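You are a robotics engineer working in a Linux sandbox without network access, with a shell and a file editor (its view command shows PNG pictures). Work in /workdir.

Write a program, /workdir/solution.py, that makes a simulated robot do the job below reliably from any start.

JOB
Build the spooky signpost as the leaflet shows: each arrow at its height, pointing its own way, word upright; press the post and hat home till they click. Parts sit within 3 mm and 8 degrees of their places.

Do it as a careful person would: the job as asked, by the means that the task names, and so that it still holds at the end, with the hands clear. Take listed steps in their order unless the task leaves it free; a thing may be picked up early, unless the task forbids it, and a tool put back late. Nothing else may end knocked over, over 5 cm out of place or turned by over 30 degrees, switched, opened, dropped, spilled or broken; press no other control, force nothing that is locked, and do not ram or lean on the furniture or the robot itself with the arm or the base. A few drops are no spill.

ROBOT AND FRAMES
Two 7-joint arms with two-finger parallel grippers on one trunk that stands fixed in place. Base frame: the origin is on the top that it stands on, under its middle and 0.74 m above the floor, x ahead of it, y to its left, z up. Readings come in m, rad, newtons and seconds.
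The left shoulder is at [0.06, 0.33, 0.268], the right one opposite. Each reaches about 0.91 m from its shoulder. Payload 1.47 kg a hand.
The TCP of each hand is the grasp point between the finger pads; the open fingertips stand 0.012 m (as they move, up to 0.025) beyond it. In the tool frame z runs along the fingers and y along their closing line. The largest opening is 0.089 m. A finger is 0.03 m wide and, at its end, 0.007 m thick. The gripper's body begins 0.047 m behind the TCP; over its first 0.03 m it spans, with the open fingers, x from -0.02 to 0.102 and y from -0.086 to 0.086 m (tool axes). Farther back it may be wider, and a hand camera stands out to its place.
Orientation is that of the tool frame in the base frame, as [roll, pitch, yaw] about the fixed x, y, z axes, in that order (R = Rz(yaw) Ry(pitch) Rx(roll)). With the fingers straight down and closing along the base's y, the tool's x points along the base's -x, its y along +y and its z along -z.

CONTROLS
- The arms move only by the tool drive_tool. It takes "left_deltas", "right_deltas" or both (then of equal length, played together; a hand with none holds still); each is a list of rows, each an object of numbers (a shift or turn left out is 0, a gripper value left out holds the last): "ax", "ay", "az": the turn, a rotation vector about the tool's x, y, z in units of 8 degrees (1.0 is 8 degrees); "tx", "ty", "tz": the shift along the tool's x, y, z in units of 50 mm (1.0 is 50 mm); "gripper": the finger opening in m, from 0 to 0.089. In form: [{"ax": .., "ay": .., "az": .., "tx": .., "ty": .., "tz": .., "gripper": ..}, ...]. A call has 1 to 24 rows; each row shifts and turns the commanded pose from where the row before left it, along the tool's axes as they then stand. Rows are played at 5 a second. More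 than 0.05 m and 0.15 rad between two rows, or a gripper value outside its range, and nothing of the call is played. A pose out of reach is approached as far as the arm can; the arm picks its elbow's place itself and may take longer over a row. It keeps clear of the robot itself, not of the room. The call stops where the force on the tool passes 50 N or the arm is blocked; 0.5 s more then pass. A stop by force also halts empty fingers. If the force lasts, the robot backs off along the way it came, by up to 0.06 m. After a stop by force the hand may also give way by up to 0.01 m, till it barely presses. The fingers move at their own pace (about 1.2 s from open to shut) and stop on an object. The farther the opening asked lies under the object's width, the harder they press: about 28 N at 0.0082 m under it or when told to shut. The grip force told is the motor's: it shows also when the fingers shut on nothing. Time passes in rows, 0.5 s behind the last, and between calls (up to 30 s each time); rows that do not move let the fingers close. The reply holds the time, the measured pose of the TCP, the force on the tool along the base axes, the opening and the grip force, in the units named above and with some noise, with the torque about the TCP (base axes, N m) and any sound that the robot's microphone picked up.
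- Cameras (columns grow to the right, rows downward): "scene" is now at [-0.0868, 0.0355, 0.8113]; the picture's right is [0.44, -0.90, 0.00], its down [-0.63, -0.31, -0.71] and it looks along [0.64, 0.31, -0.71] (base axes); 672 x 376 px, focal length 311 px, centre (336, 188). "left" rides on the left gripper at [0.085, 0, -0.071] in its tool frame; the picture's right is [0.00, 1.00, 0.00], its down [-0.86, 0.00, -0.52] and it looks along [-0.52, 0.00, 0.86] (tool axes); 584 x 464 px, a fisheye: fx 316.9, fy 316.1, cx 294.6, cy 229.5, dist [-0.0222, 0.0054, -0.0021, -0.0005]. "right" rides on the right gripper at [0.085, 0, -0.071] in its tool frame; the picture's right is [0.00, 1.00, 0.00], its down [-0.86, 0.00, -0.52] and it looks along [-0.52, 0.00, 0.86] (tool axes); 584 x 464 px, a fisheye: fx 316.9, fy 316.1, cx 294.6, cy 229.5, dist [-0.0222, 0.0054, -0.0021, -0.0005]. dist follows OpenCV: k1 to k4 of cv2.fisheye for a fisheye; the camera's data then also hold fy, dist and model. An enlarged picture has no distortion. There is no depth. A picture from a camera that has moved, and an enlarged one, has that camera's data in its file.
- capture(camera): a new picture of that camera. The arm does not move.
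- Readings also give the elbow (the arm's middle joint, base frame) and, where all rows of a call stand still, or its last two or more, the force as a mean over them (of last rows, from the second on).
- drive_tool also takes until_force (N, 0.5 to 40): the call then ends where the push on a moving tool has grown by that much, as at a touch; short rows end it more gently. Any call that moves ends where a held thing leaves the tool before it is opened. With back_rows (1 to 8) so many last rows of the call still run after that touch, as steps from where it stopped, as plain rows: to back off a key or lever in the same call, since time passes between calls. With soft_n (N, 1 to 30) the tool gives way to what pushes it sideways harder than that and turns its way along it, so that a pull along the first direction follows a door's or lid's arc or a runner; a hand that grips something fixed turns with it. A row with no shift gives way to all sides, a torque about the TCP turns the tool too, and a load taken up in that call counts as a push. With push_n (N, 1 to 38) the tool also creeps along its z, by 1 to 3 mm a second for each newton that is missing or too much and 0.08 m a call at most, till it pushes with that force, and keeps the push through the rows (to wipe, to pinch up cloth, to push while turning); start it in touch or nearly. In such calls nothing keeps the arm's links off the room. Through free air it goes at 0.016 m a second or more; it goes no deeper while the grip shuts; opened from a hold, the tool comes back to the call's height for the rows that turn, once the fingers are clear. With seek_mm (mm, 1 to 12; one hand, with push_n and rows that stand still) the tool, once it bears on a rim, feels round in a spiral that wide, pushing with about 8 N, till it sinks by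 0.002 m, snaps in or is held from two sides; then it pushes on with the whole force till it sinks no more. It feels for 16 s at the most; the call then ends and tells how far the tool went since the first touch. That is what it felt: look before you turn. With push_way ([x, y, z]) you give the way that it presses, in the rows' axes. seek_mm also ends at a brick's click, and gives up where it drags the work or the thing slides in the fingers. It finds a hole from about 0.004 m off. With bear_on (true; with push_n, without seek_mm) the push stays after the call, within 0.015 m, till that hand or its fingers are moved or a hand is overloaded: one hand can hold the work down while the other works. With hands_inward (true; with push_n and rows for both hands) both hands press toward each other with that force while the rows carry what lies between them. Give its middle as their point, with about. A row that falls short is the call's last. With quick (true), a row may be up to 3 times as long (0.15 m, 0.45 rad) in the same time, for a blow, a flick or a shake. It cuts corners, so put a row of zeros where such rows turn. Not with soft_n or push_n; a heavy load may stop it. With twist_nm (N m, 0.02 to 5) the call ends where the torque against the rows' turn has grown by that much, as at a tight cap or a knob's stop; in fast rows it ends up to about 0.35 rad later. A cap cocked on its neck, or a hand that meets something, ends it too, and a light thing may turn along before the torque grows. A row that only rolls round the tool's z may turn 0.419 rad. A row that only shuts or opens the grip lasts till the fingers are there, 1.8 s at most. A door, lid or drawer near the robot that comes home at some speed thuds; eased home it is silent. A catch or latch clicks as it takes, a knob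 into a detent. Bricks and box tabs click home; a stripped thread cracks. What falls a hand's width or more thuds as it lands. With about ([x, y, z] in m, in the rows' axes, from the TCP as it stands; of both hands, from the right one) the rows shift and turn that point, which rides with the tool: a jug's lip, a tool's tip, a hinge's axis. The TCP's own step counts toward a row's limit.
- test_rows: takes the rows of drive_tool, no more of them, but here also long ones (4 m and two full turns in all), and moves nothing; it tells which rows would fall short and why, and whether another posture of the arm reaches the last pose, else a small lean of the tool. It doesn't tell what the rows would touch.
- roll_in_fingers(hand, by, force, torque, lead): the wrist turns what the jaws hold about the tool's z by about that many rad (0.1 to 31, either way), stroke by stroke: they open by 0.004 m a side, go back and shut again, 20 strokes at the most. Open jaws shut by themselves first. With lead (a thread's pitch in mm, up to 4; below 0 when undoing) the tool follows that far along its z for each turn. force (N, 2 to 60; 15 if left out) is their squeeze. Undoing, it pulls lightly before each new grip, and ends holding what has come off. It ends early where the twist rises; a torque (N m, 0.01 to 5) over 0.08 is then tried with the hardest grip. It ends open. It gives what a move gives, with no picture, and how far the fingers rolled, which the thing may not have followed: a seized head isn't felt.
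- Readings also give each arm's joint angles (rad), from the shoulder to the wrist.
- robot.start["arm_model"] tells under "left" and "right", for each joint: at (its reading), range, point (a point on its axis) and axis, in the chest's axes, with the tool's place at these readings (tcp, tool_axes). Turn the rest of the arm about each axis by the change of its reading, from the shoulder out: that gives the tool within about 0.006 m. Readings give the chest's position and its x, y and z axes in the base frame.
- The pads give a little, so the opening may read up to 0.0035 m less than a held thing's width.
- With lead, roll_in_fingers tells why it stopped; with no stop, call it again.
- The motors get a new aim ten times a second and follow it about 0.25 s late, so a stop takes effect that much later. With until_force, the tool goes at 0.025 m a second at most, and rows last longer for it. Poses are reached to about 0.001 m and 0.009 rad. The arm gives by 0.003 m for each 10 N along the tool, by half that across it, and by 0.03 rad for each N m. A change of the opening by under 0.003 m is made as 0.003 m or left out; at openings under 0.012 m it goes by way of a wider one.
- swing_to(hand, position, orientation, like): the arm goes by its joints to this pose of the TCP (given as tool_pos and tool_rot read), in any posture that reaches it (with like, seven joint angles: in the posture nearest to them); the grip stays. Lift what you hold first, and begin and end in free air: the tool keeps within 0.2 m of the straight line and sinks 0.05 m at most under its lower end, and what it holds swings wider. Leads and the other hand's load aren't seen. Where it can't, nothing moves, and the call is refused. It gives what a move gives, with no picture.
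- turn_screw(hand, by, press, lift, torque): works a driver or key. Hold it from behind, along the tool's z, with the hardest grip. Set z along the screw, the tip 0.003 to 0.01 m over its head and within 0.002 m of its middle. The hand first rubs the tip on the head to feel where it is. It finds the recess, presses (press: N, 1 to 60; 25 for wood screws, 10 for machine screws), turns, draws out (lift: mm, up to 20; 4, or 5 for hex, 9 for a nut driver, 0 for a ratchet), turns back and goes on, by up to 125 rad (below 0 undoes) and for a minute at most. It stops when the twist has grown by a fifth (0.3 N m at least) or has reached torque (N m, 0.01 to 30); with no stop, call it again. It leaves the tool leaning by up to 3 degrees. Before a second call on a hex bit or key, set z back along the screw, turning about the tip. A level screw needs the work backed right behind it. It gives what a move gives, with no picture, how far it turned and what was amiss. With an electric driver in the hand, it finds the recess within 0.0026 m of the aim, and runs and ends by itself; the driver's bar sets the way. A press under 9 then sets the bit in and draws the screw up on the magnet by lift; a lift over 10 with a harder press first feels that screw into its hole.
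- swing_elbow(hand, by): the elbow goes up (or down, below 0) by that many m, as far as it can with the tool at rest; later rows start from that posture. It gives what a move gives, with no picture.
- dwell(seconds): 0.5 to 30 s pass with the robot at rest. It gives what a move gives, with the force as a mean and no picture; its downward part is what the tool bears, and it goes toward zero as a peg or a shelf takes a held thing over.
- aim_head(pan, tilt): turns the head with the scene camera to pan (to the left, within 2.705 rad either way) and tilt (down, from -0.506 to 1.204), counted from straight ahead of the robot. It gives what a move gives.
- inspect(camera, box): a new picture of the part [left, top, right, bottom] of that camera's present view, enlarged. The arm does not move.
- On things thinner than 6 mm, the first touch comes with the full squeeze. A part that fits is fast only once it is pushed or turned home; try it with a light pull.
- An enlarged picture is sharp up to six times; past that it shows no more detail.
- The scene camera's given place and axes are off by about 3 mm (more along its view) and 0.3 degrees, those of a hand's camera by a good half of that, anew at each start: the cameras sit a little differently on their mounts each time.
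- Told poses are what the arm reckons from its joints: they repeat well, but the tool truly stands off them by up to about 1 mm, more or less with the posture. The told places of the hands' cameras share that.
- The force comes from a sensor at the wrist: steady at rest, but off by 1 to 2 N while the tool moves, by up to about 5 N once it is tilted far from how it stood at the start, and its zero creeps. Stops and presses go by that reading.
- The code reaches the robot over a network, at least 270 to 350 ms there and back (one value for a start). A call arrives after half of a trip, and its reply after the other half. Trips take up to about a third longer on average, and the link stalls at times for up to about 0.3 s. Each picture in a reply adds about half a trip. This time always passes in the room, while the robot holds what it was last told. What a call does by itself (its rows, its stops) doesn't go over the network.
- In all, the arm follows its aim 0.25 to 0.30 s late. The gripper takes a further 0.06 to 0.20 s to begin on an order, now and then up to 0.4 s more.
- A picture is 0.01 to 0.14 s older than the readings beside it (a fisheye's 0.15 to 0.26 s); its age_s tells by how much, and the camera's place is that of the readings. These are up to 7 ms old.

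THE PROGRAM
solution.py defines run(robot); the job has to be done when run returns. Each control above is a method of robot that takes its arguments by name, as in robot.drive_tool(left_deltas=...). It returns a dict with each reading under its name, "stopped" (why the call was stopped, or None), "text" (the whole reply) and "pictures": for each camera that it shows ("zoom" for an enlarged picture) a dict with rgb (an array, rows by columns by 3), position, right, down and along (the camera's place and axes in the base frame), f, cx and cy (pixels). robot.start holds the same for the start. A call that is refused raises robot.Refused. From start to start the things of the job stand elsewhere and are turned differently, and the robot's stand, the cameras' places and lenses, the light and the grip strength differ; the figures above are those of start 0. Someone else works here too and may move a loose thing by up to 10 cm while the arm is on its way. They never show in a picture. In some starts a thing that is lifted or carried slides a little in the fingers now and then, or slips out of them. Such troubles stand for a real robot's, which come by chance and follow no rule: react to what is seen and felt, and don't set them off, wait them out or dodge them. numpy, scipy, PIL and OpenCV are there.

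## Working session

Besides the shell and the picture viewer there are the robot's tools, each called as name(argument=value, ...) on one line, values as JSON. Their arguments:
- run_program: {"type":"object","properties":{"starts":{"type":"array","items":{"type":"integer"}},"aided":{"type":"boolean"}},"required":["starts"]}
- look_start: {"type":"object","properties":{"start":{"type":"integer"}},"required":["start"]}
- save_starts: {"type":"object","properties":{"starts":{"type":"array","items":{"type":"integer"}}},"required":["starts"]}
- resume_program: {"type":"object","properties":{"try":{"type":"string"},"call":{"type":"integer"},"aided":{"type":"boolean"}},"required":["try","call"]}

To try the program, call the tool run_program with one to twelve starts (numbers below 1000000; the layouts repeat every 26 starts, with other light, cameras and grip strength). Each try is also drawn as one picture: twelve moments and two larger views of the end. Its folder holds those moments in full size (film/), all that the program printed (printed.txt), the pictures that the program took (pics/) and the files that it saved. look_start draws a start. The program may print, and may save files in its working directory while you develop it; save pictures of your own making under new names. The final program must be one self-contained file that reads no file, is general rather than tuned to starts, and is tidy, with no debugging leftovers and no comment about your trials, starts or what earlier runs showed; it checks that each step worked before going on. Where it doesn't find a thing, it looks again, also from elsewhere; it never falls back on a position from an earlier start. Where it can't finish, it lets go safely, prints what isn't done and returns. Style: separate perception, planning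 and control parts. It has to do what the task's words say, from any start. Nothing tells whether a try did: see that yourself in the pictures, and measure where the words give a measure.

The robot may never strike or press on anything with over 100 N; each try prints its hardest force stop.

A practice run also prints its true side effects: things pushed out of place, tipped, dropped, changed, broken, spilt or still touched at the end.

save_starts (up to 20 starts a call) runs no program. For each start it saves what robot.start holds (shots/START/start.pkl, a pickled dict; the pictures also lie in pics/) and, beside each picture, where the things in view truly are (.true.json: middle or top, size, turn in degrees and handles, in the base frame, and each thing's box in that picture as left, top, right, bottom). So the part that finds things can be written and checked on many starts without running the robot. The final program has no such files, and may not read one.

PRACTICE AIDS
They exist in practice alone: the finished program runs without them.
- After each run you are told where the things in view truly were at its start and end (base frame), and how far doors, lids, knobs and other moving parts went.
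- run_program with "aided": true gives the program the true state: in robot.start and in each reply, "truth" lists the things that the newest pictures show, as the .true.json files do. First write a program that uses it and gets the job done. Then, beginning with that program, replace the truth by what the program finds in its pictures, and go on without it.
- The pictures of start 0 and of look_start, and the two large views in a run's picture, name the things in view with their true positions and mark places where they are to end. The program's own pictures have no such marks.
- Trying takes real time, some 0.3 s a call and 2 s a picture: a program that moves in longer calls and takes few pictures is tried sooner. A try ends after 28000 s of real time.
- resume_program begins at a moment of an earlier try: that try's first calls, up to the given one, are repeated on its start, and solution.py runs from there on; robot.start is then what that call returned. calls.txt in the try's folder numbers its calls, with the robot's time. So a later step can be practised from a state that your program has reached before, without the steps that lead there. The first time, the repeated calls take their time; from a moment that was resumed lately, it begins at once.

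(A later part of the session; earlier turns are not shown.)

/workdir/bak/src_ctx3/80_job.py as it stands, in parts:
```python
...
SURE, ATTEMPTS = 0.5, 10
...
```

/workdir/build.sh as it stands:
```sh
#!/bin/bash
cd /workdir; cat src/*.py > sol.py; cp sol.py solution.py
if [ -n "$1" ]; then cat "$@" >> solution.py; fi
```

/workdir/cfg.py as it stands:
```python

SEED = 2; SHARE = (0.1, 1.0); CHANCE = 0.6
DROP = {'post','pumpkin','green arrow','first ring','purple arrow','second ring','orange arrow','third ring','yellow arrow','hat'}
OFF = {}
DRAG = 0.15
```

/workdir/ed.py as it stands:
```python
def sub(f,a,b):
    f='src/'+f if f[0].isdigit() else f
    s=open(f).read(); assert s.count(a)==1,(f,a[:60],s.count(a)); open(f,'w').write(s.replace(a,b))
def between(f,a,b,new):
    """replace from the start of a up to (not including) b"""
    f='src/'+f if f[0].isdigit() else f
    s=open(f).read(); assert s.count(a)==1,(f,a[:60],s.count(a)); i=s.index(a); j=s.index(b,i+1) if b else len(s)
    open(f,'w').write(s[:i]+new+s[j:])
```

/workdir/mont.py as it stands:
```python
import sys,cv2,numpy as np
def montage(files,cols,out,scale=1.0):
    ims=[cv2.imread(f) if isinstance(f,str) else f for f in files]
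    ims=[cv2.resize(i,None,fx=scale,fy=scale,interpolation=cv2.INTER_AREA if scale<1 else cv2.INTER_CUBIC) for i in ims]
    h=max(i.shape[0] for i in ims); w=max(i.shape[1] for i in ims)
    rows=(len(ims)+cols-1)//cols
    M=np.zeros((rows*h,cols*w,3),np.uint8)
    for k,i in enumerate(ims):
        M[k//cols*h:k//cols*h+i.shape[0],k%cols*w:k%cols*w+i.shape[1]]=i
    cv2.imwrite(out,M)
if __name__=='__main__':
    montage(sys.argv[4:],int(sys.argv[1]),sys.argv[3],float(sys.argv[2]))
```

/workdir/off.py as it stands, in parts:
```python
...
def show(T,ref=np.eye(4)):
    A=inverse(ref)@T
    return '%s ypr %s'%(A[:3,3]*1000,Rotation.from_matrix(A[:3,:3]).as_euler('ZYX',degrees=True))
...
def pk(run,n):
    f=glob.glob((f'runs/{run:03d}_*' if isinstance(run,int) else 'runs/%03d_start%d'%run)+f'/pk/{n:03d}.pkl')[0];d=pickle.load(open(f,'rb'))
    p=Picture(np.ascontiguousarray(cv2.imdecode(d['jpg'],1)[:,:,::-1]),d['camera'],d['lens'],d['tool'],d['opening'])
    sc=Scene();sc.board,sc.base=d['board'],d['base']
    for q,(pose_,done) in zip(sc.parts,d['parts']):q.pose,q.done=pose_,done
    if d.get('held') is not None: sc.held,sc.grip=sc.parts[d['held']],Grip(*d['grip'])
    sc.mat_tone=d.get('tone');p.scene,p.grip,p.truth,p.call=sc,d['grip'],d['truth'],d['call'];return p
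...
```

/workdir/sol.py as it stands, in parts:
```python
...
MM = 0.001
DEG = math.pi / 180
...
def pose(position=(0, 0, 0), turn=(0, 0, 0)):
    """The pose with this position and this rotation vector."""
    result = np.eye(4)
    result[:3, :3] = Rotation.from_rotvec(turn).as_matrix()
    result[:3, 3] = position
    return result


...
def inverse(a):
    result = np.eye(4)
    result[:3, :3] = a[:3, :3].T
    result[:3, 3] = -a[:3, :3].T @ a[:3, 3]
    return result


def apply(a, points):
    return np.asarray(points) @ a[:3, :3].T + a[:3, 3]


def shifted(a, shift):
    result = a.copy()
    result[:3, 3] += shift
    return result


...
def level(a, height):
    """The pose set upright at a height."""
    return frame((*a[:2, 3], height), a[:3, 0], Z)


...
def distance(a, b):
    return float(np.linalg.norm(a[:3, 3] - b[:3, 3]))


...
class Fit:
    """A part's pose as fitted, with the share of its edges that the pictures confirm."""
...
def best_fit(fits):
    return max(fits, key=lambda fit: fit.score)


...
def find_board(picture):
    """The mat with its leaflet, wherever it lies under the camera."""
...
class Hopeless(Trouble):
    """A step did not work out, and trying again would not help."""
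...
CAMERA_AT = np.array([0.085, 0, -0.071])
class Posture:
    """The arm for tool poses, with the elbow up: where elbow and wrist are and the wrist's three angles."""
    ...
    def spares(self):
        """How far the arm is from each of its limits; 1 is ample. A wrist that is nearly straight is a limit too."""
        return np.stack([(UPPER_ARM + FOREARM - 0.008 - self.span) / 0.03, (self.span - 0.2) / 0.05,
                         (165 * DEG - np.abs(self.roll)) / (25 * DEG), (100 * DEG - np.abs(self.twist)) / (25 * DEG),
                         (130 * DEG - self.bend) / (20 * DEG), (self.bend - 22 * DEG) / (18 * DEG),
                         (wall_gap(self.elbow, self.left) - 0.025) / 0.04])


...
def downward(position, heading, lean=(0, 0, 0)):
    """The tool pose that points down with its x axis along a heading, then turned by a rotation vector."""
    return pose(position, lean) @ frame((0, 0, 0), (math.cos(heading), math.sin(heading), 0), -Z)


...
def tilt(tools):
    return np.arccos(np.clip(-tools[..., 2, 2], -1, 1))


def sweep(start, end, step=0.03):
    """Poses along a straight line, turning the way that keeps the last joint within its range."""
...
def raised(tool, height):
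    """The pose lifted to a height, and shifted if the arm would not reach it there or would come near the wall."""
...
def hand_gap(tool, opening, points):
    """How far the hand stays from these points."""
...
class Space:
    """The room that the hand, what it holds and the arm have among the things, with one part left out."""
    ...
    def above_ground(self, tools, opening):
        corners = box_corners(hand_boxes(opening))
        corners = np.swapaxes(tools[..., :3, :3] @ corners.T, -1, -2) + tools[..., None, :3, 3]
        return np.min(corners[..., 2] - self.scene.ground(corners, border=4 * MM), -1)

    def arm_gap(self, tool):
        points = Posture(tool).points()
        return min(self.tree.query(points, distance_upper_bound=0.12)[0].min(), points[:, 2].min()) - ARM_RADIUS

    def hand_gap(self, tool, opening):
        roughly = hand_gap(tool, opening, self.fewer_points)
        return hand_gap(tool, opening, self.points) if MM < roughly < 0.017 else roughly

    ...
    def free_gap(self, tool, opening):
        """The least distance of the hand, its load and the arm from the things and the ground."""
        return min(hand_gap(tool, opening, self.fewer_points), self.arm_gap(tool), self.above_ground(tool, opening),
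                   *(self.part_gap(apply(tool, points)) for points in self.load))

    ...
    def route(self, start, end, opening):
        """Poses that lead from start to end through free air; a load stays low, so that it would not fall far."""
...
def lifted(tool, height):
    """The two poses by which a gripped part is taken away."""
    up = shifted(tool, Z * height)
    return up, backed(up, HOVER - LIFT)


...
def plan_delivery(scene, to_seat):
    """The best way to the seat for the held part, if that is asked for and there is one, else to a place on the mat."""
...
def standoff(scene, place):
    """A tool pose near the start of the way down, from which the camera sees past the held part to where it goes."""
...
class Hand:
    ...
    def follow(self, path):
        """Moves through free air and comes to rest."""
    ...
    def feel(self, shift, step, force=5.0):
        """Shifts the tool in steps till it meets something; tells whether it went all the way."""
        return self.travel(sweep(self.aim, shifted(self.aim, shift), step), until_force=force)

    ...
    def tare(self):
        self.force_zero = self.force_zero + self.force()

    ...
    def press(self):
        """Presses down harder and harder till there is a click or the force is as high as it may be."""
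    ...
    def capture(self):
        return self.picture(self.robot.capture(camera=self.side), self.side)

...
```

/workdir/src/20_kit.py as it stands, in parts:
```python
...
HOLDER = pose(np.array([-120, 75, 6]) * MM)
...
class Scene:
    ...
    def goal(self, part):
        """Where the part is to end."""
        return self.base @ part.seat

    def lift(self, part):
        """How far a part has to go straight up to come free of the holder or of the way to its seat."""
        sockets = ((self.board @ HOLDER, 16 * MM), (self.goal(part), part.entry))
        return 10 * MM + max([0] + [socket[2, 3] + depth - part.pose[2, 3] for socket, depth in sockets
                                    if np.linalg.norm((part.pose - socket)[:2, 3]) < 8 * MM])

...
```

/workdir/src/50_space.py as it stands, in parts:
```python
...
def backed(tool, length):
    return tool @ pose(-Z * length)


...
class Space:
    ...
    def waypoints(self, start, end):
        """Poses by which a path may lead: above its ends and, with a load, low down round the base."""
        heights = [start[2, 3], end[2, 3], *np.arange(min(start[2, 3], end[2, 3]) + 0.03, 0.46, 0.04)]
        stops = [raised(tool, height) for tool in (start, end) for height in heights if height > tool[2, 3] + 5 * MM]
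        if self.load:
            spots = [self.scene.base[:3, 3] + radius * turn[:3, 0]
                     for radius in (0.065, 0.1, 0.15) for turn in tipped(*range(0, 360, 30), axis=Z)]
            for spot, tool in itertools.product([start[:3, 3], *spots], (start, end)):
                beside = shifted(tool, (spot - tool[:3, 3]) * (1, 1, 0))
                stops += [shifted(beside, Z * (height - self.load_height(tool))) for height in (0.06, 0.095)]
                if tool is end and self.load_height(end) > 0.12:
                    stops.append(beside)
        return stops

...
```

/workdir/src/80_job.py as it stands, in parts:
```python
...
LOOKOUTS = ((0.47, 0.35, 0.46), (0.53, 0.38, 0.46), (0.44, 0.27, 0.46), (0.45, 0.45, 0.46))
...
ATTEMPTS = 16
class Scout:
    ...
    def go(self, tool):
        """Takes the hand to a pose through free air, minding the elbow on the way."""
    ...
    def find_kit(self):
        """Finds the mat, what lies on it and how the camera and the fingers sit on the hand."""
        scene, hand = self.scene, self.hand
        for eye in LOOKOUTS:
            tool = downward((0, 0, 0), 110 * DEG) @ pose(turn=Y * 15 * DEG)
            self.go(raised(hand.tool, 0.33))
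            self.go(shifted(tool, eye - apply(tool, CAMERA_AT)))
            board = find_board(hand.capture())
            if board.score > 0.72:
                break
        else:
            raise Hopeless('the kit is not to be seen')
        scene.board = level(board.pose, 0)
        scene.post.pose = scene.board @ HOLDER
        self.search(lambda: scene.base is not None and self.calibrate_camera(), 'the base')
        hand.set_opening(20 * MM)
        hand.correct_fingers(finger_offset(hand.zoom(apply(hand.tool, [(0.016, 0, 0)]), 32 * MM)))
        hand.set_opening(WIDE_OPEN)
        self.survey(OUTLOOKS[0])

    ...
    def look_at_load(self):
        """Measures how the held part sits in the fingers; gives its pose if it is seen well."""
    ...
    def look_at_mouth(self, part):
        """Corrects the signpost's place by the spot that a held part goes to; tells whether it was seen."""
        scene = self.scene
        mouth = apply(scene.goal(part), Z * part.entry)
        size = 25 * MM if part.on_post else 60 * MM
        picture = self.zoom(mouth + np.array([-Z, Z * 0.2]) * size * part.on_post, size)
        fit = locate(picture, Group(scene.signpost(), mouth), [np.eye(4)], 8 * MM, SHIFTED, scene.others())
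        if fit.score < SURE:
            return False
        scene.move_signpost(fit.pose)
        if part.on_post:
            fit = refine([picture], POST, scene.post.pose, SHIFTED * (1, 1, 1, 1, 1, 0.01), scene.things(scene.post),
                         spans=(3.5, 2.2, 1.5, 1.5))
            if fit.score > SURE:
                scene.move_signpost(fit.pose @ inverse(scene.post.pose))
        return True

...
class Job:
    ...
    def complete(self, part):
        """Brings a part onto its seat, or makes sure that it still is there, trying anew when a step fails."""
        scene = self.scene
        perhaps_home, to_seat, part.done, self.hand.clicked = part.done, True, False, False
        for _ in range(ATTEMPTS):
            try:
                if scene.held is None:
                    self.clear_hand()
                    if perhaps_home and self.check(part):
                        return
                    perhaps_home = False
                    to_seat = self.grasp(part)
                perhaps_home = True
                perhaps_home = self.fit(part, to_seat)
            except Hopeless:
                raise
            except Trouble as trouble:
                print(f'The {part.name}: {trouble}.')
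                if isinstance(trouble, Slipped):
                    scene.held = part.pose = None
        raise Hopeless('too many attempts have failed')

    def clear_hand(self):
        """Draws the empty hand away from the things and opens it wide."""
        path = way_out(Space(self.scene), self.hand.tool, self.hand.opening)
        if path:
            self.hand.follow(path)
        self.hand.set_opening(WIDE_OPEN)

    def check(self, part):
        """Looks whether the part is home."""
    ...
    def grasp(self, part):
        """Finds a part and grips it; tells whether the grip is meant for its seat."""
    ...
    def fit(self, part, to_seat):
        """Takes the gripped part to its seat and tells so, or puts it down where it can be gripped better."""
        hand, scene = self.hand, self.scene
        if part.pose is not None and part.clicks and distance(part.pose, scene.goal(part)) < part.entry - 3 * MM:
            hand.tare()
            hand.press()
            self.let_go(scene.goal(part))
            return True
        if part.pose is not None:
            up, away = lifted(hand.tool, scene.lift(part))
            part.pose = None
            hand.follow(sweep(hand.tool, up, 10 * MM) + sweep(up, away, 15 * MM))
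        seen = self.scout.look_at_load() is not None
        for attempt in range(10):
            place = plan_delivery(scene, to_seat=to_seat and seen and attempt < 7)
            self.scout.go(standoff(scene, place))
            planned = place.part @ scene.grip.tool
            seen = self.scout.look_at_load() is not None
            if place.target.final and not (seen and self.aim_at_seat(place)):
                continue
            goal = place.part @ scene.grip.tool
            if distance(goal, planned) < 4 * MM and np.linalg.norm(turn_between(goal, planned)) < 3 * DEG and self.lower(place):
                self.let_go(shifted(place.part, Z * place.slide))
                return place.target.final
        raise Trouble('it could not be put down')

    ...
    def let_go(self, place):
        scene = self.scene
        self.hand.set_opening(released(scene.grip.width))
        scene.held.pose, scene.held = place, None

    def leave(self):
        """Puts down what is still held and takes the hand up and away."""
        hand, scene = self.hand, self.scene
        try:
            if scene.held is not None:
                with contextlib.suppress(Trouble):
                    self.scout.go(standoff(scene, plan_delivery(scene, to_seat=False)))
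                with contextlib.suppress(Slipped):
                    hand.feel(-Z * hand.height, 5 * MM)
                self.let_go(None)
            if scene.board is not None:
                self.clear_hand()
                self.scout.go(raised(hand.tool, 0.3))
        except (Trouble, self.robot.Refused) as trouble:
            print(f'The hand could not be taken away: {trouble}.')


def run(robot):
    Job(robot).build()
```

```bash
cd /workdir && cat > t_tmp.py <<'E'
from off import *
import time
p=pk((28,105),118);sc=p.scene;o=p.opening
print(sc.held.name,show(sc.grip.tool))
sc.held.taken_from=[p.tool@inverse(sc.grip.tool)]
pl=plan_delivery(sc,False);end=standoff(sc,pl);sp=Space(sc)
print('place',show(pl.part,sc.board))
for name,t in (('start',p.tool),('end',end),('put',pl.part@sc.grip.tool)):
    P=Posture(t);print(name,show(t,sc.board),'tilt %.0f'%(tilt(t)/DEG),'hand %.0f arm %.0f ground %.0f free %.0f'%(hand_gap(t,o,sp.fewer_points)*1000,sp.arm_gap(t)*1000,sp.above_ground(t,o)*1000,sp.free_gap(t,o)*1000),P.spares(),'roll %.0f twist %.0f bend %.0f'%(P.roll/DEG,P.twist/DEG,P.bend/DEG))
for h in (0,0.1):
  print(h)
  for t in sweep(shifted(p.tool,Z*h),shifted(end,Z*h),0.015)[::2]:
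    P=Posture(t);print('tilt %.0f'%(tilt(t)/DEG),'free %.0f'%(sp.free_gap(t,o)*1000),P.spares(),'roll %.0f twist %.0f bend %.0f'%(P.roll/DEG,P.twist/DEG,P.bend/DEG))
E
python3 t_tmp.py
```

```text
orange arrow [ 13.6    0.22 -10.1 ] ypr [  0.24 -20.2    0.11]
place [ -20.39 -147.22   17.85] ypr [ 16.15 -90.     0.  ]
start [-73.04 -83.45  88.05] ypr [ -21.07   19.97 -179.48] tilt 20 hand 12 arm 226 ground 54 free 12 [5.94 5.26 5.64 3.58 3.26 2.38 6.17] roll 24 twist 10 bend 65
end [ -21.15 -155.02   68.45] ypr [-164.49  -69.8  -179.2 ] tilt 70 hand 11 arm 48 ground 39 free 11 [1.12 8.15 0.98 2.05 1.23 4.63 6.8 ] roll -141 twist 49 bend 105
put [ -10.76 -144.2    31.45] ypr [-164.49  -69.8  -179.2 ] tilt 70 hand 17 arm 27 ground 2 free 0 [0.85 8.31 0.91 2.09 1.24 4.62 6.75] roll -142 twist 48 bend 105
0
tilt 21 free 4 [5.77 5.36 5.94 3.5  3.21 2.43 6.21] roll 16 twist 12 bend 66
tilt 25 free 0 [5.42 5.57 6.54 3.35 3.1  2.55 6.27] roll 1 twist 16 bend 68
tilt 28 free 0 [5.05 5.79 6.07 3.21 2.98 2.69 6.34] roll -13 twist 20 bend 70
tilt 32 free 0 [4.67 6.01 5.5  3.07 2.84 2.85 6.41] roll -28 twist 23 bend 73
tilt 36 free 0 [4.29 6.25 4.94 2.95 2.69 3.01 6.47] roll -42 twist 26 bend 76
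tilt 40 free 3 [3.89 6.48 4.39 2.83 2.53 3.19 6.54] roll -55 twist 29 bend 79
tilt 44 free 10 [3.5  6.72 3.86 2.71 2.36 3.38 6.6 ] roll -68 twist 32 bend 83
tilt 48 free 11 [3.1  6.96 3.34 2.6  2.18 3.58 6.65] roll -81 twist 35 bend 86
tilt 53 free 7 [2.69 7.2  2.84 2.49 2.   3.78 6.7 ] roll -94 twist 38 bend 90
tilt 57 free 0 [2.29 7.44 2.35 2.39 1.81 3.98 6.74] roll -106 twist 40 bend 94
tilt 61 free 0 [1.9  7.68 1.87 2.28 1.62 4.2  6.77] roll -118 twist 43 bend 98
tilt 65 free 0 [1.5  7.92 1.42 2.16 1.43 4.41 6.79] roll -130 twist 46 bend 101
tilt 70 free 11 [1.12 8.15 0.98 2.05 1.23 4.63 6.8 ] roll -141 twist 49 bend 105
0.1
tilt 21 free 25 [4.93 5.86 5.83 3.55 2.51 3.21 5.49] roll 19 twist 11 bend 80
tilt 25 free 25 [4.64 6.04 6.4  3.4  2.42 3.31 5.58] roll 5 twist 15 bend 82
tilt 28 free 25 [4.34 6.22 6.23 3.26 2.33 3.42 5.68] roll -9 twist 19 bend 83
tilt 32 free 25 [4.03 6.4  5.68 3.12 2.22 3.54 5.77] roll -23 twist 22 bend 86
tilt 36 free 25 [3.73 6.58 5.14 2.99 2.1  3.67 5.86] roll -36 twist 25 bend 88
tilt 40 free 25 [3.42 6.77 4.61 2.86 1.97 3.81 5.95] roll -50 twist 28 bend 91
tilt 44 free 25 [3.1  6.96 4.09 2.74 1.84 3.96 6.04] roll -63 twist 32 bend 93
tilt 48 free 25 [2.79 7.14 3.58 2.61 1.7  4.11 6.12] roll -75 twist 35 bend 96
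tilt 53 free 25 [2.48 7.33 3.09 2.49 1.56 4.27 6.2 ] roll -88 twist 38 bend 99
tilt 57 free 25 [2.18 7.51 2.6  2.37 1.41 4.43 6.27] roll -100 twist 41 bend 102
tilt 61 free 25 [1.88 7.69 2.13 2.24 1.26 4.6  6.34] roll -112 twist 44 bend 105
tilt 65 free 25 [1.58 7.87 1.66 2.11 1.11 4.76 6.4 ] roll -123 twist 47 bend 108
tilt 70 free 25 [1.29 8.04 1.22 1.98 0.96 4.93 6.45] roll -135 twist 50 bend 111<sys>:0: UserWarning: Gimbal lock detected. Setting third angle to zero since it is not possible to uniquely determine all angles.
```

```bash
cd /workdir && cat >> t_tmp.py <<'E'
print()
for name,t in (('start',p.tool),('end',end)):
    for h in np.arange(0,0.3,0.02):
        u=raised(t,t[2,3]+h);print(name,'up %.0f'%(h*1000),'hand %.0f free %.0f'%(hand_gap(u,o,sp.fewer_points)*1000,sp.free_gap(u,o)*1000),'%.2f'%Posture(u).spares().min(),end=' | ')
    print()
for q in sc.parts: print(q.name,q.done,None if q.pose is None else (apply(inverse(sc.board),q.pose[:3,3])*1000).round())
try: print(len(sp.route(p.tool,end,o)))
except Trouble as e: print(e)
E
python3 t_tmp.py 2>&1| tail -14
```

```text
start up 0 hand 12 free 12 2.38 | start up 20 hand 25 free 25 2.53 | start up 40 hand 25 free 25 2.69 | start up 60 hand 25 free 25 2.84 | start up 80 hand 25 free 25 2.69 | start up 100 hand 25 free 25 2.55 | start up 120 hand 25 free 25 2.40 | start up 140 hand 25 free 25 2.25 | start up 160 hand 25 free 25 2.09 | start up 180 hand 25 free 25 1.94 | start up 200 hand 25 free 25 1.78 | start up 220 hand 25 free 25 1.61 | start up 240 hand 25 free 25 1.45 | start up 260 hand 25 free 25 1.28 | start up 280 hand 25 free 25 1.10 | 
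end up 0 hand 11 free 11 0.98 | end up 20 hand 1 free 1 1.02 | end up 40 hand 3 free 3 1.06 | end up 60 hand 18 free 18 1.08 | end up 80 hand 25 free 25 1.03 | end up 100 hand 25 free 25 0.96 | end up 120 hand 25 free 25 0.90 | end up 140 hand 25 free 25 0.83 | end up 160 hand 25 free 25 0.76 | end up 180 hand 25 free 25 0.69 | end up 200 hand 25 free 25 0.61 | end up 220 hand 25 free 25 0.54 | end up 240 hand 25 free 25 0.46 | end up 260 hand 25 free 25 0.38 | end up 280 hand 25 free 25 0.29 | 
post True [ 1. -1. 14.]
pumpkin True [ 38. -25.  28.]
green arrow True [ 1. -1. 73.]
first ring True [ 1. -1. 92.]
purple arrow True [  1.  -1. 102.]
second ring True [  1.  -2. 123.]
orange arrow False None
third ring False [-251. -180.    0.]
yellow arrow False [180.  46.   6.]
hat False [-160. -137.    6.]
there is no clear way
```

```bash
cd /workdir && cat > t_tmp2.py <<'E'
from ed import *
sub('50_space.py','''        """Poses by which a path may lead: above its ends and, with a load, low down round the base."""
        heights = [start[2, 3], end[2, 3], *np.arange(min(start[2, 3], end[2, 3]) + 0.03, 0.46, 0.04)]
        stops = [raised(tool, height) for tool in (start, end) for height in heights if height > tool[2, 3] + 5 * MM]
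''','''        """Poses by which a path may lead: behind and above its ends and, with a load, low down round the base."""
        heights = [start[2, 3], end[2, 3], *np.arange(min(start[2, 3], end[2, 3]) + 0.03, 0.46, 0.04)]
        stops = [backed(tool, length) for tool in (start, end) for length in (0.04, 0.1) if tilt(tool) > 15 * DEG]
        stops += [raised(tool, height) for tool in (start, end, *stops) for height in heights if height > tool[2, 3] + 5 * MM]
''')
E
python3 t_tmp2.py; ./build.sh; python3 t_tmp.py 2>&1| tail -1; export OMP_NUM_THREADS=1; (timeout 560 python3 t_rec.py 246 300 330 > /tmp/a.txt 2>&1 &); timeout 560 python3 t_rec.py 357789 400 440 > /tmp/b.txt 2>&1; cat /tmp/a.txt /tmp/b.txt | cut -c1-170
```

```text
50
300 orange arrow rest0F at [-94. -46.] | w24 t20>70 top57 lay90 | w5 t51>40 top214 SEAT 33s
301 orange arrow rest2 at [-145.  -61.] | w20 t49>50 top44 lay90 | w5 t50>40 top214 SEAT 6s
302 green arrow rest2 at [-90. -50.] | w20 t28>70 top54 lay90 | w5 t50>40 top214 SEAT 4s
303 orange arrow rest1F at [-117.  -77.] | w5 t0>0 top60 lay90 | w24 t62>30 top239 SEAT 12s
304 green arrow rest1F at [-199.   38.] | w5 t50>40 top214 SEAT 1s
305 green arrow rest1F at [-41. -31.] | w5 t10>10 top78 lay90 | w5 t48>50 top214 SEAT 38s
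306 orange arrow rest1 at [-194. -145.] | w24 t60>30 top214 SEAT 4s
307 green arrow rest1 at [45. 32.] | w5 t0>0 top80 lay90 | w5 t44>50 top214 SEAT 32s
308 green arrow rest1F at [-148.  -23.] | w5 t50>40 top214 SEAT 1s
309 green arrow rest1 at [-151.  -63.] | w5 t50>40 top214 SEAT 1s
310 green arrow rest1 at [-26. -11.] | w20 t10>10 top71 lay90 | w5 t44>50 top214 SEAT 56s
311 green arrow rest2F at [-192.   33.] | w20 t28>70 top60 lay90 | w5 t44>50 top214 SEAT 3s
312 purple arrow rest1F at [  39. -108.] | w5 t41>50 top214 SEAT 22s
313 purple arrow rest1 at [ 86. -22.] | w5 t40>50 top214 SEAT 6s
314 green arrow rest1 at [-100.    7.] | w5 t40>50 top214 SEAT 1s
315 orange arrow rest2 at [-102.  -79.] | w20 t38>60 top51 lay90 | w24 t40>50 top214 SEAT 13s
316 green arrow rest0 at [-135.  -66.] | w24 t10>10 top214 SEAT 0s
317 green arrow rest1F at [-101.  -18.] | w5 t53>40 top214 SEAT 13s
318 purple arrow rest2F at [ 89. -63.] | w20 t28>70 top60 lay90 | w5 t44>50 top214 SEAT 16s
319 purple arrow rest2 at [ 32. -88.] | w20 t28>70 top60 lay90 | w5 t40>50 top214 SEAT 4s
320 purple arrow rest1 at [ 158. -147.] | w5 t48>50 top214 SEAT 4s
321 purple arrow rest1F at [168. -94.] | w5 t53>40 top214 SEAT 9s
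322 purple arrow rest1 at [ 21. -66.] | w5 t10>10 top60 lay90 | w5 t50>40 top214 SEAT 11s
323 green arrow rest1F at [-113.  -19.] | w5 t50>40 top214 SEAT 1s
324 purple arrow rest0F at [ 233. -113.] | w5 t10>10 top60 lay180 | w24 t10>10 top58 lay180 | w5 t40>50 top47 lay90 | w5 t36>60 top214 SEAT 10s
325 green arrow rest1F at [-162.   32.] | w5 t41>50 top214 SEAT 16s
326 purple arrow rest1 at [ 37. -85.] | w5 t40>50 top214 SEAT 1s
327 orange arrow rest0F at [-138.  -78.] | w5 t41>50 top60 lay90 | w5 t56>40 top214 SEAT 10s
328 orange arrow rest2 at [-106.  -54.] | w20 t8>8 top59 lay90 | w20 t38>60 top52 lay90 | w5 t40>50 top46 lay0 | w24 t10>10 top214 SEAT 16s
329 purple arrow rest2F at [ 133. -166.] | w20 t8>8 top60 lay90 | w20 t30>70 top52 lay90 | w5 t56>40 top214 SEAT 12s
400 third ring rest1 at [ -38. -114.] | w27 t15>30 top58 lay60 | w27 t20>40 top220 SEAT 53s
401 hat rest0 at [-175. -157.] | w26 t0>0 top214 SEAT 3s
402 hat rest1 at [  28. -181.] | w26 t27>45 top55 lay45 | w26 t0>0 top214 SEAT 8s
403 third ring rest1 at [-101. -110.] | w27 t20>70 top214 SEAT 17s
404 third ring rest0 at [-52. -14.] | drag100 | w27 t0>0 top214 SEAT 64s
405 third ring rest1 at [ -63. -137.] | w27 t40>50 top240 SEAT 4s
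406 hat rest1 at [23. 27.] | w1 t28>45 top71 lay45 | w26 t0>0 top214 SEAT 17s
407 first ring rest1 at [-12. -70.] | w27 t20>70 top214 SEAT 19s
408 third ring rest1 at [-81. -94.] | w27 t25>70 top235 SEAT 23s
409 second ring rest1 at [  23. -169.] | w27 t30>60 top214 SEAT 6s
410 third ring rest1 at [-15. -76.] | w27 t30>60 top54 lay60 | w27 t23>40 top214 SEAT 95s
411 hat rest1 at [  28. -141.] | w26 t27>45 top95 lay45 | w26 t0>0 top214 SEAT 12s
412 third ring rest1 at [  87. -153.] | w27 t28>70 top239 SEAT 12s
413 hat rest1 at [ 146. -199.] | w1 t28>45 top60 lay45 | w26 t0>0 top214 SEAT 8s
414 third ring rest1 at [-39. -95.] | w27 t42>50 top226 SEAT 4s
415 hat rest0 at [  69. -126.] | w26 t0>0 top214 SEAT 1s
416 first ring rest1 at [  9. -34.] | w10 t46>30 top60 lay60 | w27 t20>40 top214 SEAT 93s
```

```bash
cd /workdir && cat > t_tmp2.py <<'E'
from ed import *
between('80_job.py','        scene = self.scene\n        perhaps_home, to_seat','            except Hopeless:','''        scene = self.scene
        perhaps_home, part.done, self.hand.clicked = part.done, False, False
        for _ in range(ATTEMPTS):
            try:
                self.put_down()
                self.clear_hand()
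                if perhaps_home and self.check(part):
                    return
                perhaps_home = False
                to_seat = self.grasp(part)
                perhaps_home = True
                perhaps_home = self.fit(part, to_seat)
''')
between('80_job.py','        if part.pose is not None and part.clicks and distance','        seen = self.scout.look_at_load() is not None\n        for','''        if part.clicks and distance(part.pose, scene.goal(part)) < part.entry - 3 * MM:
            hand.tare()
            hand.press()
            self.let_go(scene.goal(part))
            return True
        up, away = lifted(hand.tool, scene.lift(part))
        part.pose = None
        hand.follow(sweep(hand.tool, up, 10 * MM) + sweep(up, away, 15 * MM))
''')
between('80_job.py','    def leave(self):','def run(robot)','''    def put_down(self):
        """Sets what is still held down on the mat or, where there is no way to it, on what lies below."""
        if self.scene.held is not None:
            with contextlib.suppress(Trouble):
                self.scout.go(standoff(self.scene, plan_delivery(self.scene, to_seat=False)))
            with contextlib.suppress(Slipped):
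                self.hand.feel(-Z * self.hand.height, 5 * MM)
            self.let_go(None)

    def leave(self):
        """Takes the empty hand up and away."""
        try:
            self.put_down()
            if self.scene.board is not None:
                self.clear_hand()
                self.scout.go(raised(self.hand.tool, 0.3))
        except (Trouble, self.robot.Refused) as trouble:
            print(f'The hand could not be taken away: {trouble}.')


''')
between('80_job.py','''        scene, hand = self.scene, self.hand
        for eye in LOOKOUTS:''','        scene.post.pose = scene.board @ HOLDER','''        scene, hand, board = self.scene, self.hand, Fit(None)
        for eye in LOOKOUTS:
            if board.score < 0.72:
                tool = downward((0, 0, 0), 110 * DEG) @ pose(turn=Y * 15 * DEG)
                self.go(raised(hand.tool, 0.33))
                self.go(shifted(tool, eye - apply(tool, CAMERA_AT)))
                board = best_fit([board, find_board(hand.capture())])
        if board.score < SURE:
            raise Hopeless('the kit is not to be seen')
        scene.board = level(board.pose, 0)
''')
E
python3 t_tmp2.py; ./build.sh; grep -h "HEARD snap" runs/02[4-8]*/log.txt | sed 's/.*F \[//; s/\].*//' | awk '{print $3}' | sort -n | tr '\n' ' '; echo; grep -h -B1 "HEARD snap" runs/02[4-8]*/log.txt | grep give_way | sed 's/.*F \[//; s/\].*//' | awk '{print $3}' | sort -n | tr '\n' ' '
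```

```text
-2. -0.1 0.5 0.7 0.9 2.8 3. 3.5 3.6 4.2 4.4 4.8 4.9 5.1 6. 6.3 7. 7.1 7.8 9.4 10.4 10.9 11.1 11.3 11.9 12.1 12.3 12.9 13. 13.5 14. 14.2 14.3 14.6 14.8 14.9 15. 15.7 16.1 16.3 17.1 17.5 17.9 18. 18. 18.4 18.8 18.9 21.9 
-0.4 1.9 2.1 2.2 2.3 2.4 3. 3.6 3.7 3.8 4.3 4.3 5. 6.9 7. 8. 8.4 8.5 9.4 10.1 10.8 11.1 11.3 12. 12.1 12.6 13.2 13.4 13.5 13.9 14.2 14.4 14.5 15.2 15.3 16.5 17.1 19.1 19.2 19.2 19.7 19.7 
```

```bash
cd /workdir && ./build.sh dev_log.py cfg.py dev_drop.py && python3 -c "import solution" && rm -f log.txt
```

```text
(no output)
```

run_program(starts=[105,106,109,111,112,113], aided=true)

```text
start 105: the program ran to its end; ended at 2324 s after 1294 calls; force stops 0; side effects: none; picture: runs/032_start105/film.png
truly, at the start (base frame, m): signpost base middle [0.502, 0.346, 0.021], turned 44.0 degrees; ghost pumpkin middle [0.434, 0.412, 0.019], turned 42.0 degrees; arrow sign middle [0.361, 0.248, 0.016], turned -29.0 degrees; spacer ring middle [0.326, 0.19, 0.009], turned 171.0 degrees; arrow sign middle [0.761, 0.361, 0.016], turned -18.0 degrees; spacer ring middle [0.445, 0.044, 0.005], turned -141.0 degrees; arrow sign middle [0.445, 0.18, 0.016], turned 44.0 degrees; spacer ring middle [0.694, 0.251, 0.01], turned 70.0 degrees; arrow sign middle [0.604, 0.473, 0.016], turned -80.0 degrees; square post middle [0.363, 0.317, 0.095], turned 44.0 degrees; witch hat middle [0.481, 0.137, 0.032], turned 110.0 degrees; spooky signpost leaflet middle [0.35, 0.504, 0.139], turned 44.0 degrees; spooky signpost kit board middle [0.46, 0.389, 0.011], turned 44.0 degrees; orange t-shirt middle [0.554, 0.809, 0.028], its own corners (two of the hem, then the upper outer ends) [[0.586, 0.751, 0.002], [0.627, 0.833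, 0.002], [0.625, 0.874, 0.001], [0.527, 0.719, 0.001]], the middle of its top edge [0.498, 0.894, 0.002], 20% lying open; folded orange t-shirt middle [0.762, 0.613, 0.031], turned 46.0 degrees
truly, at the end (base frame, m): signpost base middle [0.502, 0.347, 0.021], turned 44.0 degrees; ghost pumpkin middle [0.546, 0.356, 0.041], turned 89.0 degrees; arrow sign middle [0.478, 0.323, 0.082], turned -136.0 degrees; spacer ring middle [0.502, 0.346, 0.127], turned -126.0 degrees; arrow sign middle [0.526, 0.323, 0.112], turned -46.0 degrees; spacer ring middle [0.502, 0.347, 0.157], turned -130.0 degrees; arrow sign middle [0.527, 0.37, 0.142], turned 44.0 degrees; spacer ring middle [0.502, 0.347, 0.097], turned 39.0 degrees; arrow sign middle [0.479, 0.371, 0.171], turned 134.0 degrees; square post middle [0.502, 0.347, 0.103], turned 44.0 degrees; witch hat middle [0.502, 0.347, 0.209], turned 83.0 degrees; spooky signpost leaflet middle [0.35, 0.504, 0.139], turned 44.0 degrees; spooky signpost kit board middle [0.46, 0.389, 0.011], turned 44.0 degrees; folded orange t-shirt middle [0.762, 0.613, 0.031], turned 46.0 degrees; folded orange t-shirt middle [0.752, 0.618, 0.01], turned 44.0 degrees; orange t-shirt middle [0.554, 0.809, 0.028], its own corners (two of the hem, then the upper outer ends) [[0.586, 0.751, 0.002], [0.627, 0.833, 0.002], [0.625, 0.874, 0.001], [0.527, 0.719, 0.001]], the middle of its top edge [0.498, 0.894, 0.002], 20% lying open
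The green arrow: it slipped out of the fingers.
The green arrow: it slipped out of the fingers.
The green arrow: it slipped out of the fingers.
The first ring: it slipped out of the fingers.
The purple arrow: it slipped out of the fingers.
The purple arrow: it is no longer where it was.
The second ring: it slipped out of the fingers (injected).
The orange arrow: it slipped out of the fingers (injected).
The orange arrow: it slipped out of the fingers.
The third ring: it slipped out of the fingers (injected).
The yellow arrow: it slipped out of the fingers (injected).
The hat: it slipped out of the fingers (injected).
The signpost is built.

start 106: the program ran to its end; ended at 1675 s after 928 calls; force stops 0; side effects: none; picture: runs/032_start106/film.png
truly, at the start (base frame, m): signpost base middle [0.565, 0.41, 0.021], turned 50.0 degrees; ghost pumpkin middle [0.618, 0.56, 0.019], turned -44.0 degrees; arrow sign middle [0.43, 0.212, 0.014], turned -23.0 degrees; spacer ring middle [0.52, 0.166, 0.011], turned 174.0 degrees; arrow sign middle [0.732, 0.426, 0.016], turned 15.0 degrees; spacer ring middle [0.596, 0.513, 0.011], turned -159.0 degrees; arrow sign middle [0.488, 0.295, 0.016], turned 140.0 degrees; spacer ring middle [0.401, 0.336, 0.011], turned -162.0 degrees; arrow sign middle [0.683, 0.546, 0.016], turned 23.0 degrees; square post middle [0.43, 0.367, 0.095], turned 50.0 degrees; witch hat middle [0.795, 0.376, 0.032], turned -30.0 degrees; spooky signpost leaflet middle [0.398, 0.552, 0.139], turned 50.0 degrees; spooky signpost kit board middle [0.519, 0.449, 0.011], turned 50.0 degrees
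truly, at the end (base frame, m): signpost base middle [0.565, 0.411, 0.021], turned 50.0 degrees; ghost pumpkin middle [0.607, 0.424, 0.041], turned -86.0 degrees; arrow sign middle [0.542, 0.385, 0.082], turned -131.0 degrees; spacer ring middle [0.564, 0.411, 0.157], turned 88.0 degrees; arrow sign middle [0.59, 0.389, 0.112], turned -40.0 degrees; spacer ring middle [0.564, 0.411, 0.097], turned 53.0 degrees; arrow sign middle [0.586, 0.436, 0.142], turned 50.0 degrees; spacer ring middle [0.564, 0.411, 0.127], turned -38.0 degrees; arrow sign middle [0.538, 0.432, 0.171], turned 140.0 degrees; square post middle [0.565, 0.411, 0.103], turned 50.0 degrees; witch hat middle [0.565, 0.411, 0.209], turned 7.0 degrees; spooky signpost leaflet middle [0.398, 0.552, 0.139], turned 50.0 degrees; spooky signpost kit board middle [0.519, 0.449, 0.011], turned 50.0 degrees; folded orange t-shirt middle [0.832, 0.684, 0.031], turned 46.0 degrees; folded orange t-shirt middle [0.822, 0.688, 0.01], turned 44.0 degrees; orange t-shirt middle [0.624, 0.879, 0.028], its own corners (two of the hem, then the upper outer ends) [[0.656, 0.822, 0.002], [0.698, 0.904, 0.002], [0.695, 0.944, 0.001], [0.597, 0.79, 0.001]], the middle of its top edge [0.569, 0.965, 0.002], 20% lying open
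The green arrow: it slipped out of the fingers (injected).
The first ring: it slipped out of the fingers (injected).
The first ring: it could not be gripped where it lay.
The second ring: it slipped out of the fingers (injected).
The third ring: it slipped out of the fingers (injected).
The yellow arrow: it slipped out of the fingers (injected).
The yellow arrow: there is no way to put it down.
The hat: it could not be gripped where it lay.
The hat: it slipped out of the fingers (injected).
The signpost is built.

start 109: the program ran to its end; ended at 1712 s after 961 calls; force stops 0; side effects: none; picture: runs/032_start109/film.png
truly, at the start (base frame, m): signpost base middle [0.536, 0.421, 0.021], turned 44.0 degrees; ghost pumpkin middle [0.663, 0.438, 0.019], turned 50.0 degrees; arrow sign middle [0.429, 0.276, 0.016], turned 64.0 degrees; spacer ring middle [0.502, 0.182, 0.011], turned 174.0 degrees; arrow sign middle [0.734, 0.483, 0.016], turned -50.0 degrees; arrow sign middle [0.557, 0.166, 0.016], turned 39.0 degrees; spacer ring middle [0.809, 0.401, 0.009], turned -123.0 degrees; arrow sign middle [0.647, 0.521, 0.016], turned 44.0 degrees; square post middle [0.398, 0.391, 0.095], turned 44.0 degrees; witch hat middle [0.668, 0.362, 0.032], turned 61.0 degrees; spooky signpost leaflet middle [0.384, 0.578, 0.139], turned 44.0 degrees; spooky signpost kit board middle [0.495, 0.464, 0.011], turned 44.0 degrees
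truly, at the end (base frame, m): signpost base middle [0.536, 0.421, 0.021], turned 44.0 degrees; ghost pumpkin middle [0.58, 0.43, 0.041], turned 2.0 degrees; arrow sign middle [0.512, 0.398, 0.082], turned -136.0 degrees; spacer ring middle [0.537, 0.421, 0.127], turned -1.0 degrees; arrow sign middle [0.56, 0.396, 0.112], turned -46.0 degrees; spacer ring middle [0.537, 0.421, 0.097], turned 43.0 degrees; arrow sign middle [0.561, 0.445, 0.141], turned 44.0 degrees; spacer ring middle [0.536, 0.421, 0.157], turned 5.0 degrees; arrow sign middle [0.513, 0.446, 0.171], turned 134.0 degrees; square post middle [0.536, 0.421, 0.103], turned 44.0 degrees; witch hat middle [0.536, 0.421, 0.209], turned 178.0 degrees; spooky signpost leaflet middle [0.384, 0.578, 0.139], turned 44.0 degrees; spooky signpost kit board middle [0.495, 0.464, 0.011], turned 44.0 degrees; folded orange t-shirt middle [0.832, 0.684, 0.031], turned 46.0 degrees; folded orange t-shirt middle [0.822, 0.688, 0.01], turned 44.0 degrees; orange t-shirt middle [0.624, 0.879, 0.028], its own corners (two of the hem, then the upper outer ends) [[0.656, 0.822, 0.002], [0.698, 0.904, 0.002], [0.695, 0.944, 0.001], [0.597, 0.79, 0.001]], the middle of its top edge [0.569, 0.965, 0.002], 20% lying open
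The post: it slipped out of the fingers (injected).
The green arrow: it slipped out of the fingers (injected).
The green arrow: there is no clear way.
The green arrow: there is no clear way.
The green arrow: there is no clear way.
The green arrow: it could not be gripped where it lay.
The purple arrow: it slipped out of the fingers (injected).
The second ring: it slipped out of the fingers (injected).
The yellow arrow: it slipped out of the fingers (injected).
solution.py:2242: UserWarning: Gimbal lock detected. Setting third angle to zero since it is not possible to uniquely determine all angles.
  if after: _say(name, after(r, *a, **k), '(%.1fs)' % (_time.process_time() - t))
The signpost is built.

start 111: the program ran to its end; ended at 1873 s after 1069 calls; force stops 0; side effects: none; picture: runs/032_start111/film.png
truly, at the start (base frame, m): signpost base middle [0.527, 0.44, 0.021], turned 42.0 degrees; ghost pumpkin middle [0.328, 0.338, 0.019], turned -77.0 degrees; arrow sign middle [0.418, 0.329, 0.016], turned 42.0 degrees; spacer ring middle [0.543, 0.271, 0.011], turned 153.0 degrees; arrow sign middle [0.744, 0.387, 0.016], turned -74.0 degrees; spacer ring middle [0.389, 0.238, 0.009], turned -101.0 degrees; arrow sign middle [0.48, 0.205, 0.016], turned 162.0 degrees; spacer ring middle [0.69, 0.305, 0.008], turned -107.0 degrees; arrow sign middle [0.675, 0.58, 0.016], turned 141.0 degrees; square post middle [0.388, 0.416, 0.095], turned 42.0 degrees; witch hat middle [0.623, 0.292, 0.032], turned -50.0 degrees; spooky signpost leaflet middle [0.381, 0.603, 0.139], turned 42.0 degrees; spooky signpost kit board middle [0.487, 0.485, 0.011], turned 42.0 degrees
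truly, at the end (base frame, m): signpost base middle [0.527, 0.439, 0.021], turned 42.0 degrees; ghost pumpkin middle [0.571, 0.447, 0.041], turned -79.0 degrees; arrow sign middle [0.501, 0.416, 0.082], turned -138.0 degrees; spacer ring middle [0.527, 0.439, 0.097], turned -152.0 degrees; arrow sign middle [0.549, 0.414, 0.112], turned -47.0 degrees; spacer ring middle [0.526, 0.439, 0.157], turned 156.0 degrees; arrow sign middle [0.551, 0.462, 0.142], turned 42.0 degrees; spacer ring middle [0.526, 0.439, 0.127], turned 73.0 degrees; arrow sign middle [0.504, 0.464, 0.171], turned 132.0 degrees; square post middle [0.527, 0.439, 0.103], turned 42.0 degrees; witch hat middle [0.527, 0.439, 0.209], turned -80.0 degrees; spooky signpost kit board middle [0.487, 0.485, 0.011], turned 42.0 degrees; spooky signpost leaflet middle [0.381, 0.603, 0.139], turned 42.0 degrees
The pumpkin: it slipped out of the fingers (injected).
The pumpkin: it slipped out of the fingers.
The green arrow: it slipped out of the fingers (injected).
The first ring: it could not be gripped where it lay.
The purple arrow: it slipped out of the fingers (injected).
The second ring: it slipped out of the fingers (injected).
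The orange arrow: it slipped out of the fingers (injected).
The third ring: it slipped out of the fingers (injected).
The yellow arrow: it could not be gripped where it lay.
The yellow arrow: it slipped out of the fingers (injected).
The signpost is built.

start 112: the program ran to its end; ended at 1375 s after 769 calls; force stops 0; side effects: none; picture: runs/032_start112/film.png
truly, at the start (base frame, m): signpost base middle [0.522, 0.411, 0.021], turned 49.0 degrees; ghost pumpkin middle [0.573, 0.24, 0.019], turned -43.0 degrees; arrow sign middle [0.371, 0.268, 0.016], turned 110.0 degrees; spacer ring middle [0.626, 0.405, 0.011], turned -132.0 degrees; arrow sign middle [0.709, 0.432, 0.016], turned 63.0 degrees; spacer ring middle [0.652, 0.341, 0.011], turned 112.0 degrees; arrow sign middle [0.434, 0.199, 0.016], turned -66.0 degrees; spacer ring middle [0.47, 0.486, 0.011], turned 73.0 degrees; arrow sign middle [0.623, 0.521, 0.016], turned 49.0 degrees; square post middle [0.387, 0.37, 0.095], turned 49.0 degrees; witch hat middle [0.57, 0.142, 0.03], turned 116.0 degrees; spooky signpost leaflet middle [0.357, 0.555, 0.139], turned 49.0 degrees; spooky signpost kit board middle [0.477, 0.451, 0.011], turned 49.0 degrees
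truly, at the end (base frame, m): signpost base middle [0.521, 0.411, 0.021], turned 49.0 degrees; ghost pumpkin middle [0.563, 0.425, 0.041], turned -40.0 degrees; arrow sign middle [0.499, 0.386, 0.082], turned -131.0 degrees; spacer ring middle [0.521, 0.411, 0.127], turned -137.0 degrees; arrow sign middle [0.546, 0.389, 0.112], turned -41.0 degrees; spacer ring middle [0.52, 0.412, 0.157], turned -94.0 degrees; arrow sign middle [0.543, 0.437, 0.141], turned 49.0 degrees; spacer ring middle [0.522, 0.411, 0.097], turned 4.0 degrees; arrow sign middle [0.546, 0.641, 0.047], turned 178.0 degrees; square post middle [0.521, 0.411, 0.103], turned 139.0 degrees; witch hat middle [0.57, 0.142, 0.03], turned 116.0 degrees
The purple arrow: it could not be gripped where it lay.
The purple arrow: it slipped out of the fingers (injected).
The second ring: it slipped out of the fingers (injected).
The orange arrow: it could not be gripped where it lay.
The orange arrow: it slipped out of the fingers (injected).
The third ring: it slipped out of the fingers (injected).
The yellow arrow: it slipped out of the fingers (injected).
Giving up on the yellow arrow: it is not to be seen.
Not done: yellow arrow, hat.

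start 113: the program ran to its end; ended at 1076 s after 564 calls; force stops 0; side effects: none; picture: runs/032_start113/film.png
truly, at the start (base frame, m): signpost base middle [0.564, 0.409, 0.021], turned 45.0 degrees; ghost pumpkin middle [0.628, 0.249, 0.019], turned 38.0 degrees; arrow sign middle [0.461, 0.291, 0.016], turned 45.0 degrees; spacer ring middle [0.552, 0.123, 0.011], turned -35.0 degrees; arrow sign middle [0.723, 0.461, 0.016], turned 45.0 degrees; spacer ring middle [0.532, 0.493, 0.011], turned -18.0 degrees; arrow sign middle [0.45, 0.173, 0.012], turned -54.0 degrees; spacer ring middle [0.373, 0.322, 0.011], turned -5.0 degrees; arrow sign middle [0.65, 0.507, 0.016], turned -109.0 degrees; square post middle [0.426, 0.377, 0.095], turned 45.0 degrees; witch hat middle [0.635, 0.337, 0.032], turned -21.0 degrees; spooky signpost leaflet middle [0.41, 0.563, 0.139], turned 45.0 degrees; spooky signpost kit board middle [0.522, 0.451, 0.011], turned 45.0 degrees
truly, at the end (base frame, m): signpost base middle [0.564, 0.409, 0.021], turned 45.0 degrees; ghost pumpkin middle [0.608, 0.419, 0.041], turned 135.0 degrees; arrow sign middle [0.54, 0.385, 0.081], turned -135.0 degrees; spacer ring middle [0.552, 0.123, 0.011], turned -35.0 degrees; arrow sign middle [0.625, 0.455, 0.016], turned -55.0 degrees; spacer ring middle [0.564, 0.408, 0.097], turned 148.0 degrees; arrow sign middle [0.45, 0.173, 0.012], turned -54.0 degrees; spacer ring middle [0.373, 0.322, 0.011], turned -5.0 degrees; arrow sign middle [0.65, 0.507, 0.016], turned -109.0 degrees; square post middle [0.564, 0.409, 0.103], turned 45.0 degrees; witch hat middle [0.635, 0.337, 0.032], turned -21.0 degrees; spooky signpost kit board middle [0.522, 0.451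, 0.011], turned 45.0 degrees; spooky signpost leaflet middle [0.41, 0.563, 0.139], turned 45.0 degrees; folded orange t-shirt middle [0.832, 0.684, 0.031], turned 46.0 degrees; folded orange t-shirt middle [0.822, 0.688, 0.01], turned 44.0 degrees
The post: it slipped out of the fingers (injected).
The pumpkin: it slipped out of the fingers (injected).
The green arrow: it slipped out of the fingers (injected).
The first ring: it slipped out of the fingers (injected).
The purple arrow: it could not be gripped where it lay.
The purple arrow: it slipped out of the fingers (injected).
The purple arrow: there is no way to grip it or to shove it.
The purple arrow: there is no way to grip it or to shove it.
The purple arrow: there is no way to grip it or to shove it.
The purple arrow: there is no way to grip it or to shove it.
The purple arrow: there is no way to grip it or to shove it.
The purple arrow: there is no way to grip it or to shove it.
The purple arrow: there is no way to grip it or to shove it.
The purple arrow: there is no way to grip it or to shove it.
The purple arrow: there is no way to grip it or to shove it.
The purple arrow: there is no way to grip it or to shove it.
The purple arrow: there is no way to grip it or to shove it.
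The purple arrow: there is no way to grip it or to shove it.
The purple arrow: there is no way to grip it or to shove it.
The purple arrow: there is no way to grip it or to shove it.
Giving up on the purple arrow: too many attempts have failed.
Not done: purple arrow, second ring, orange arrow, third ring, yellow arrow, hat.
```

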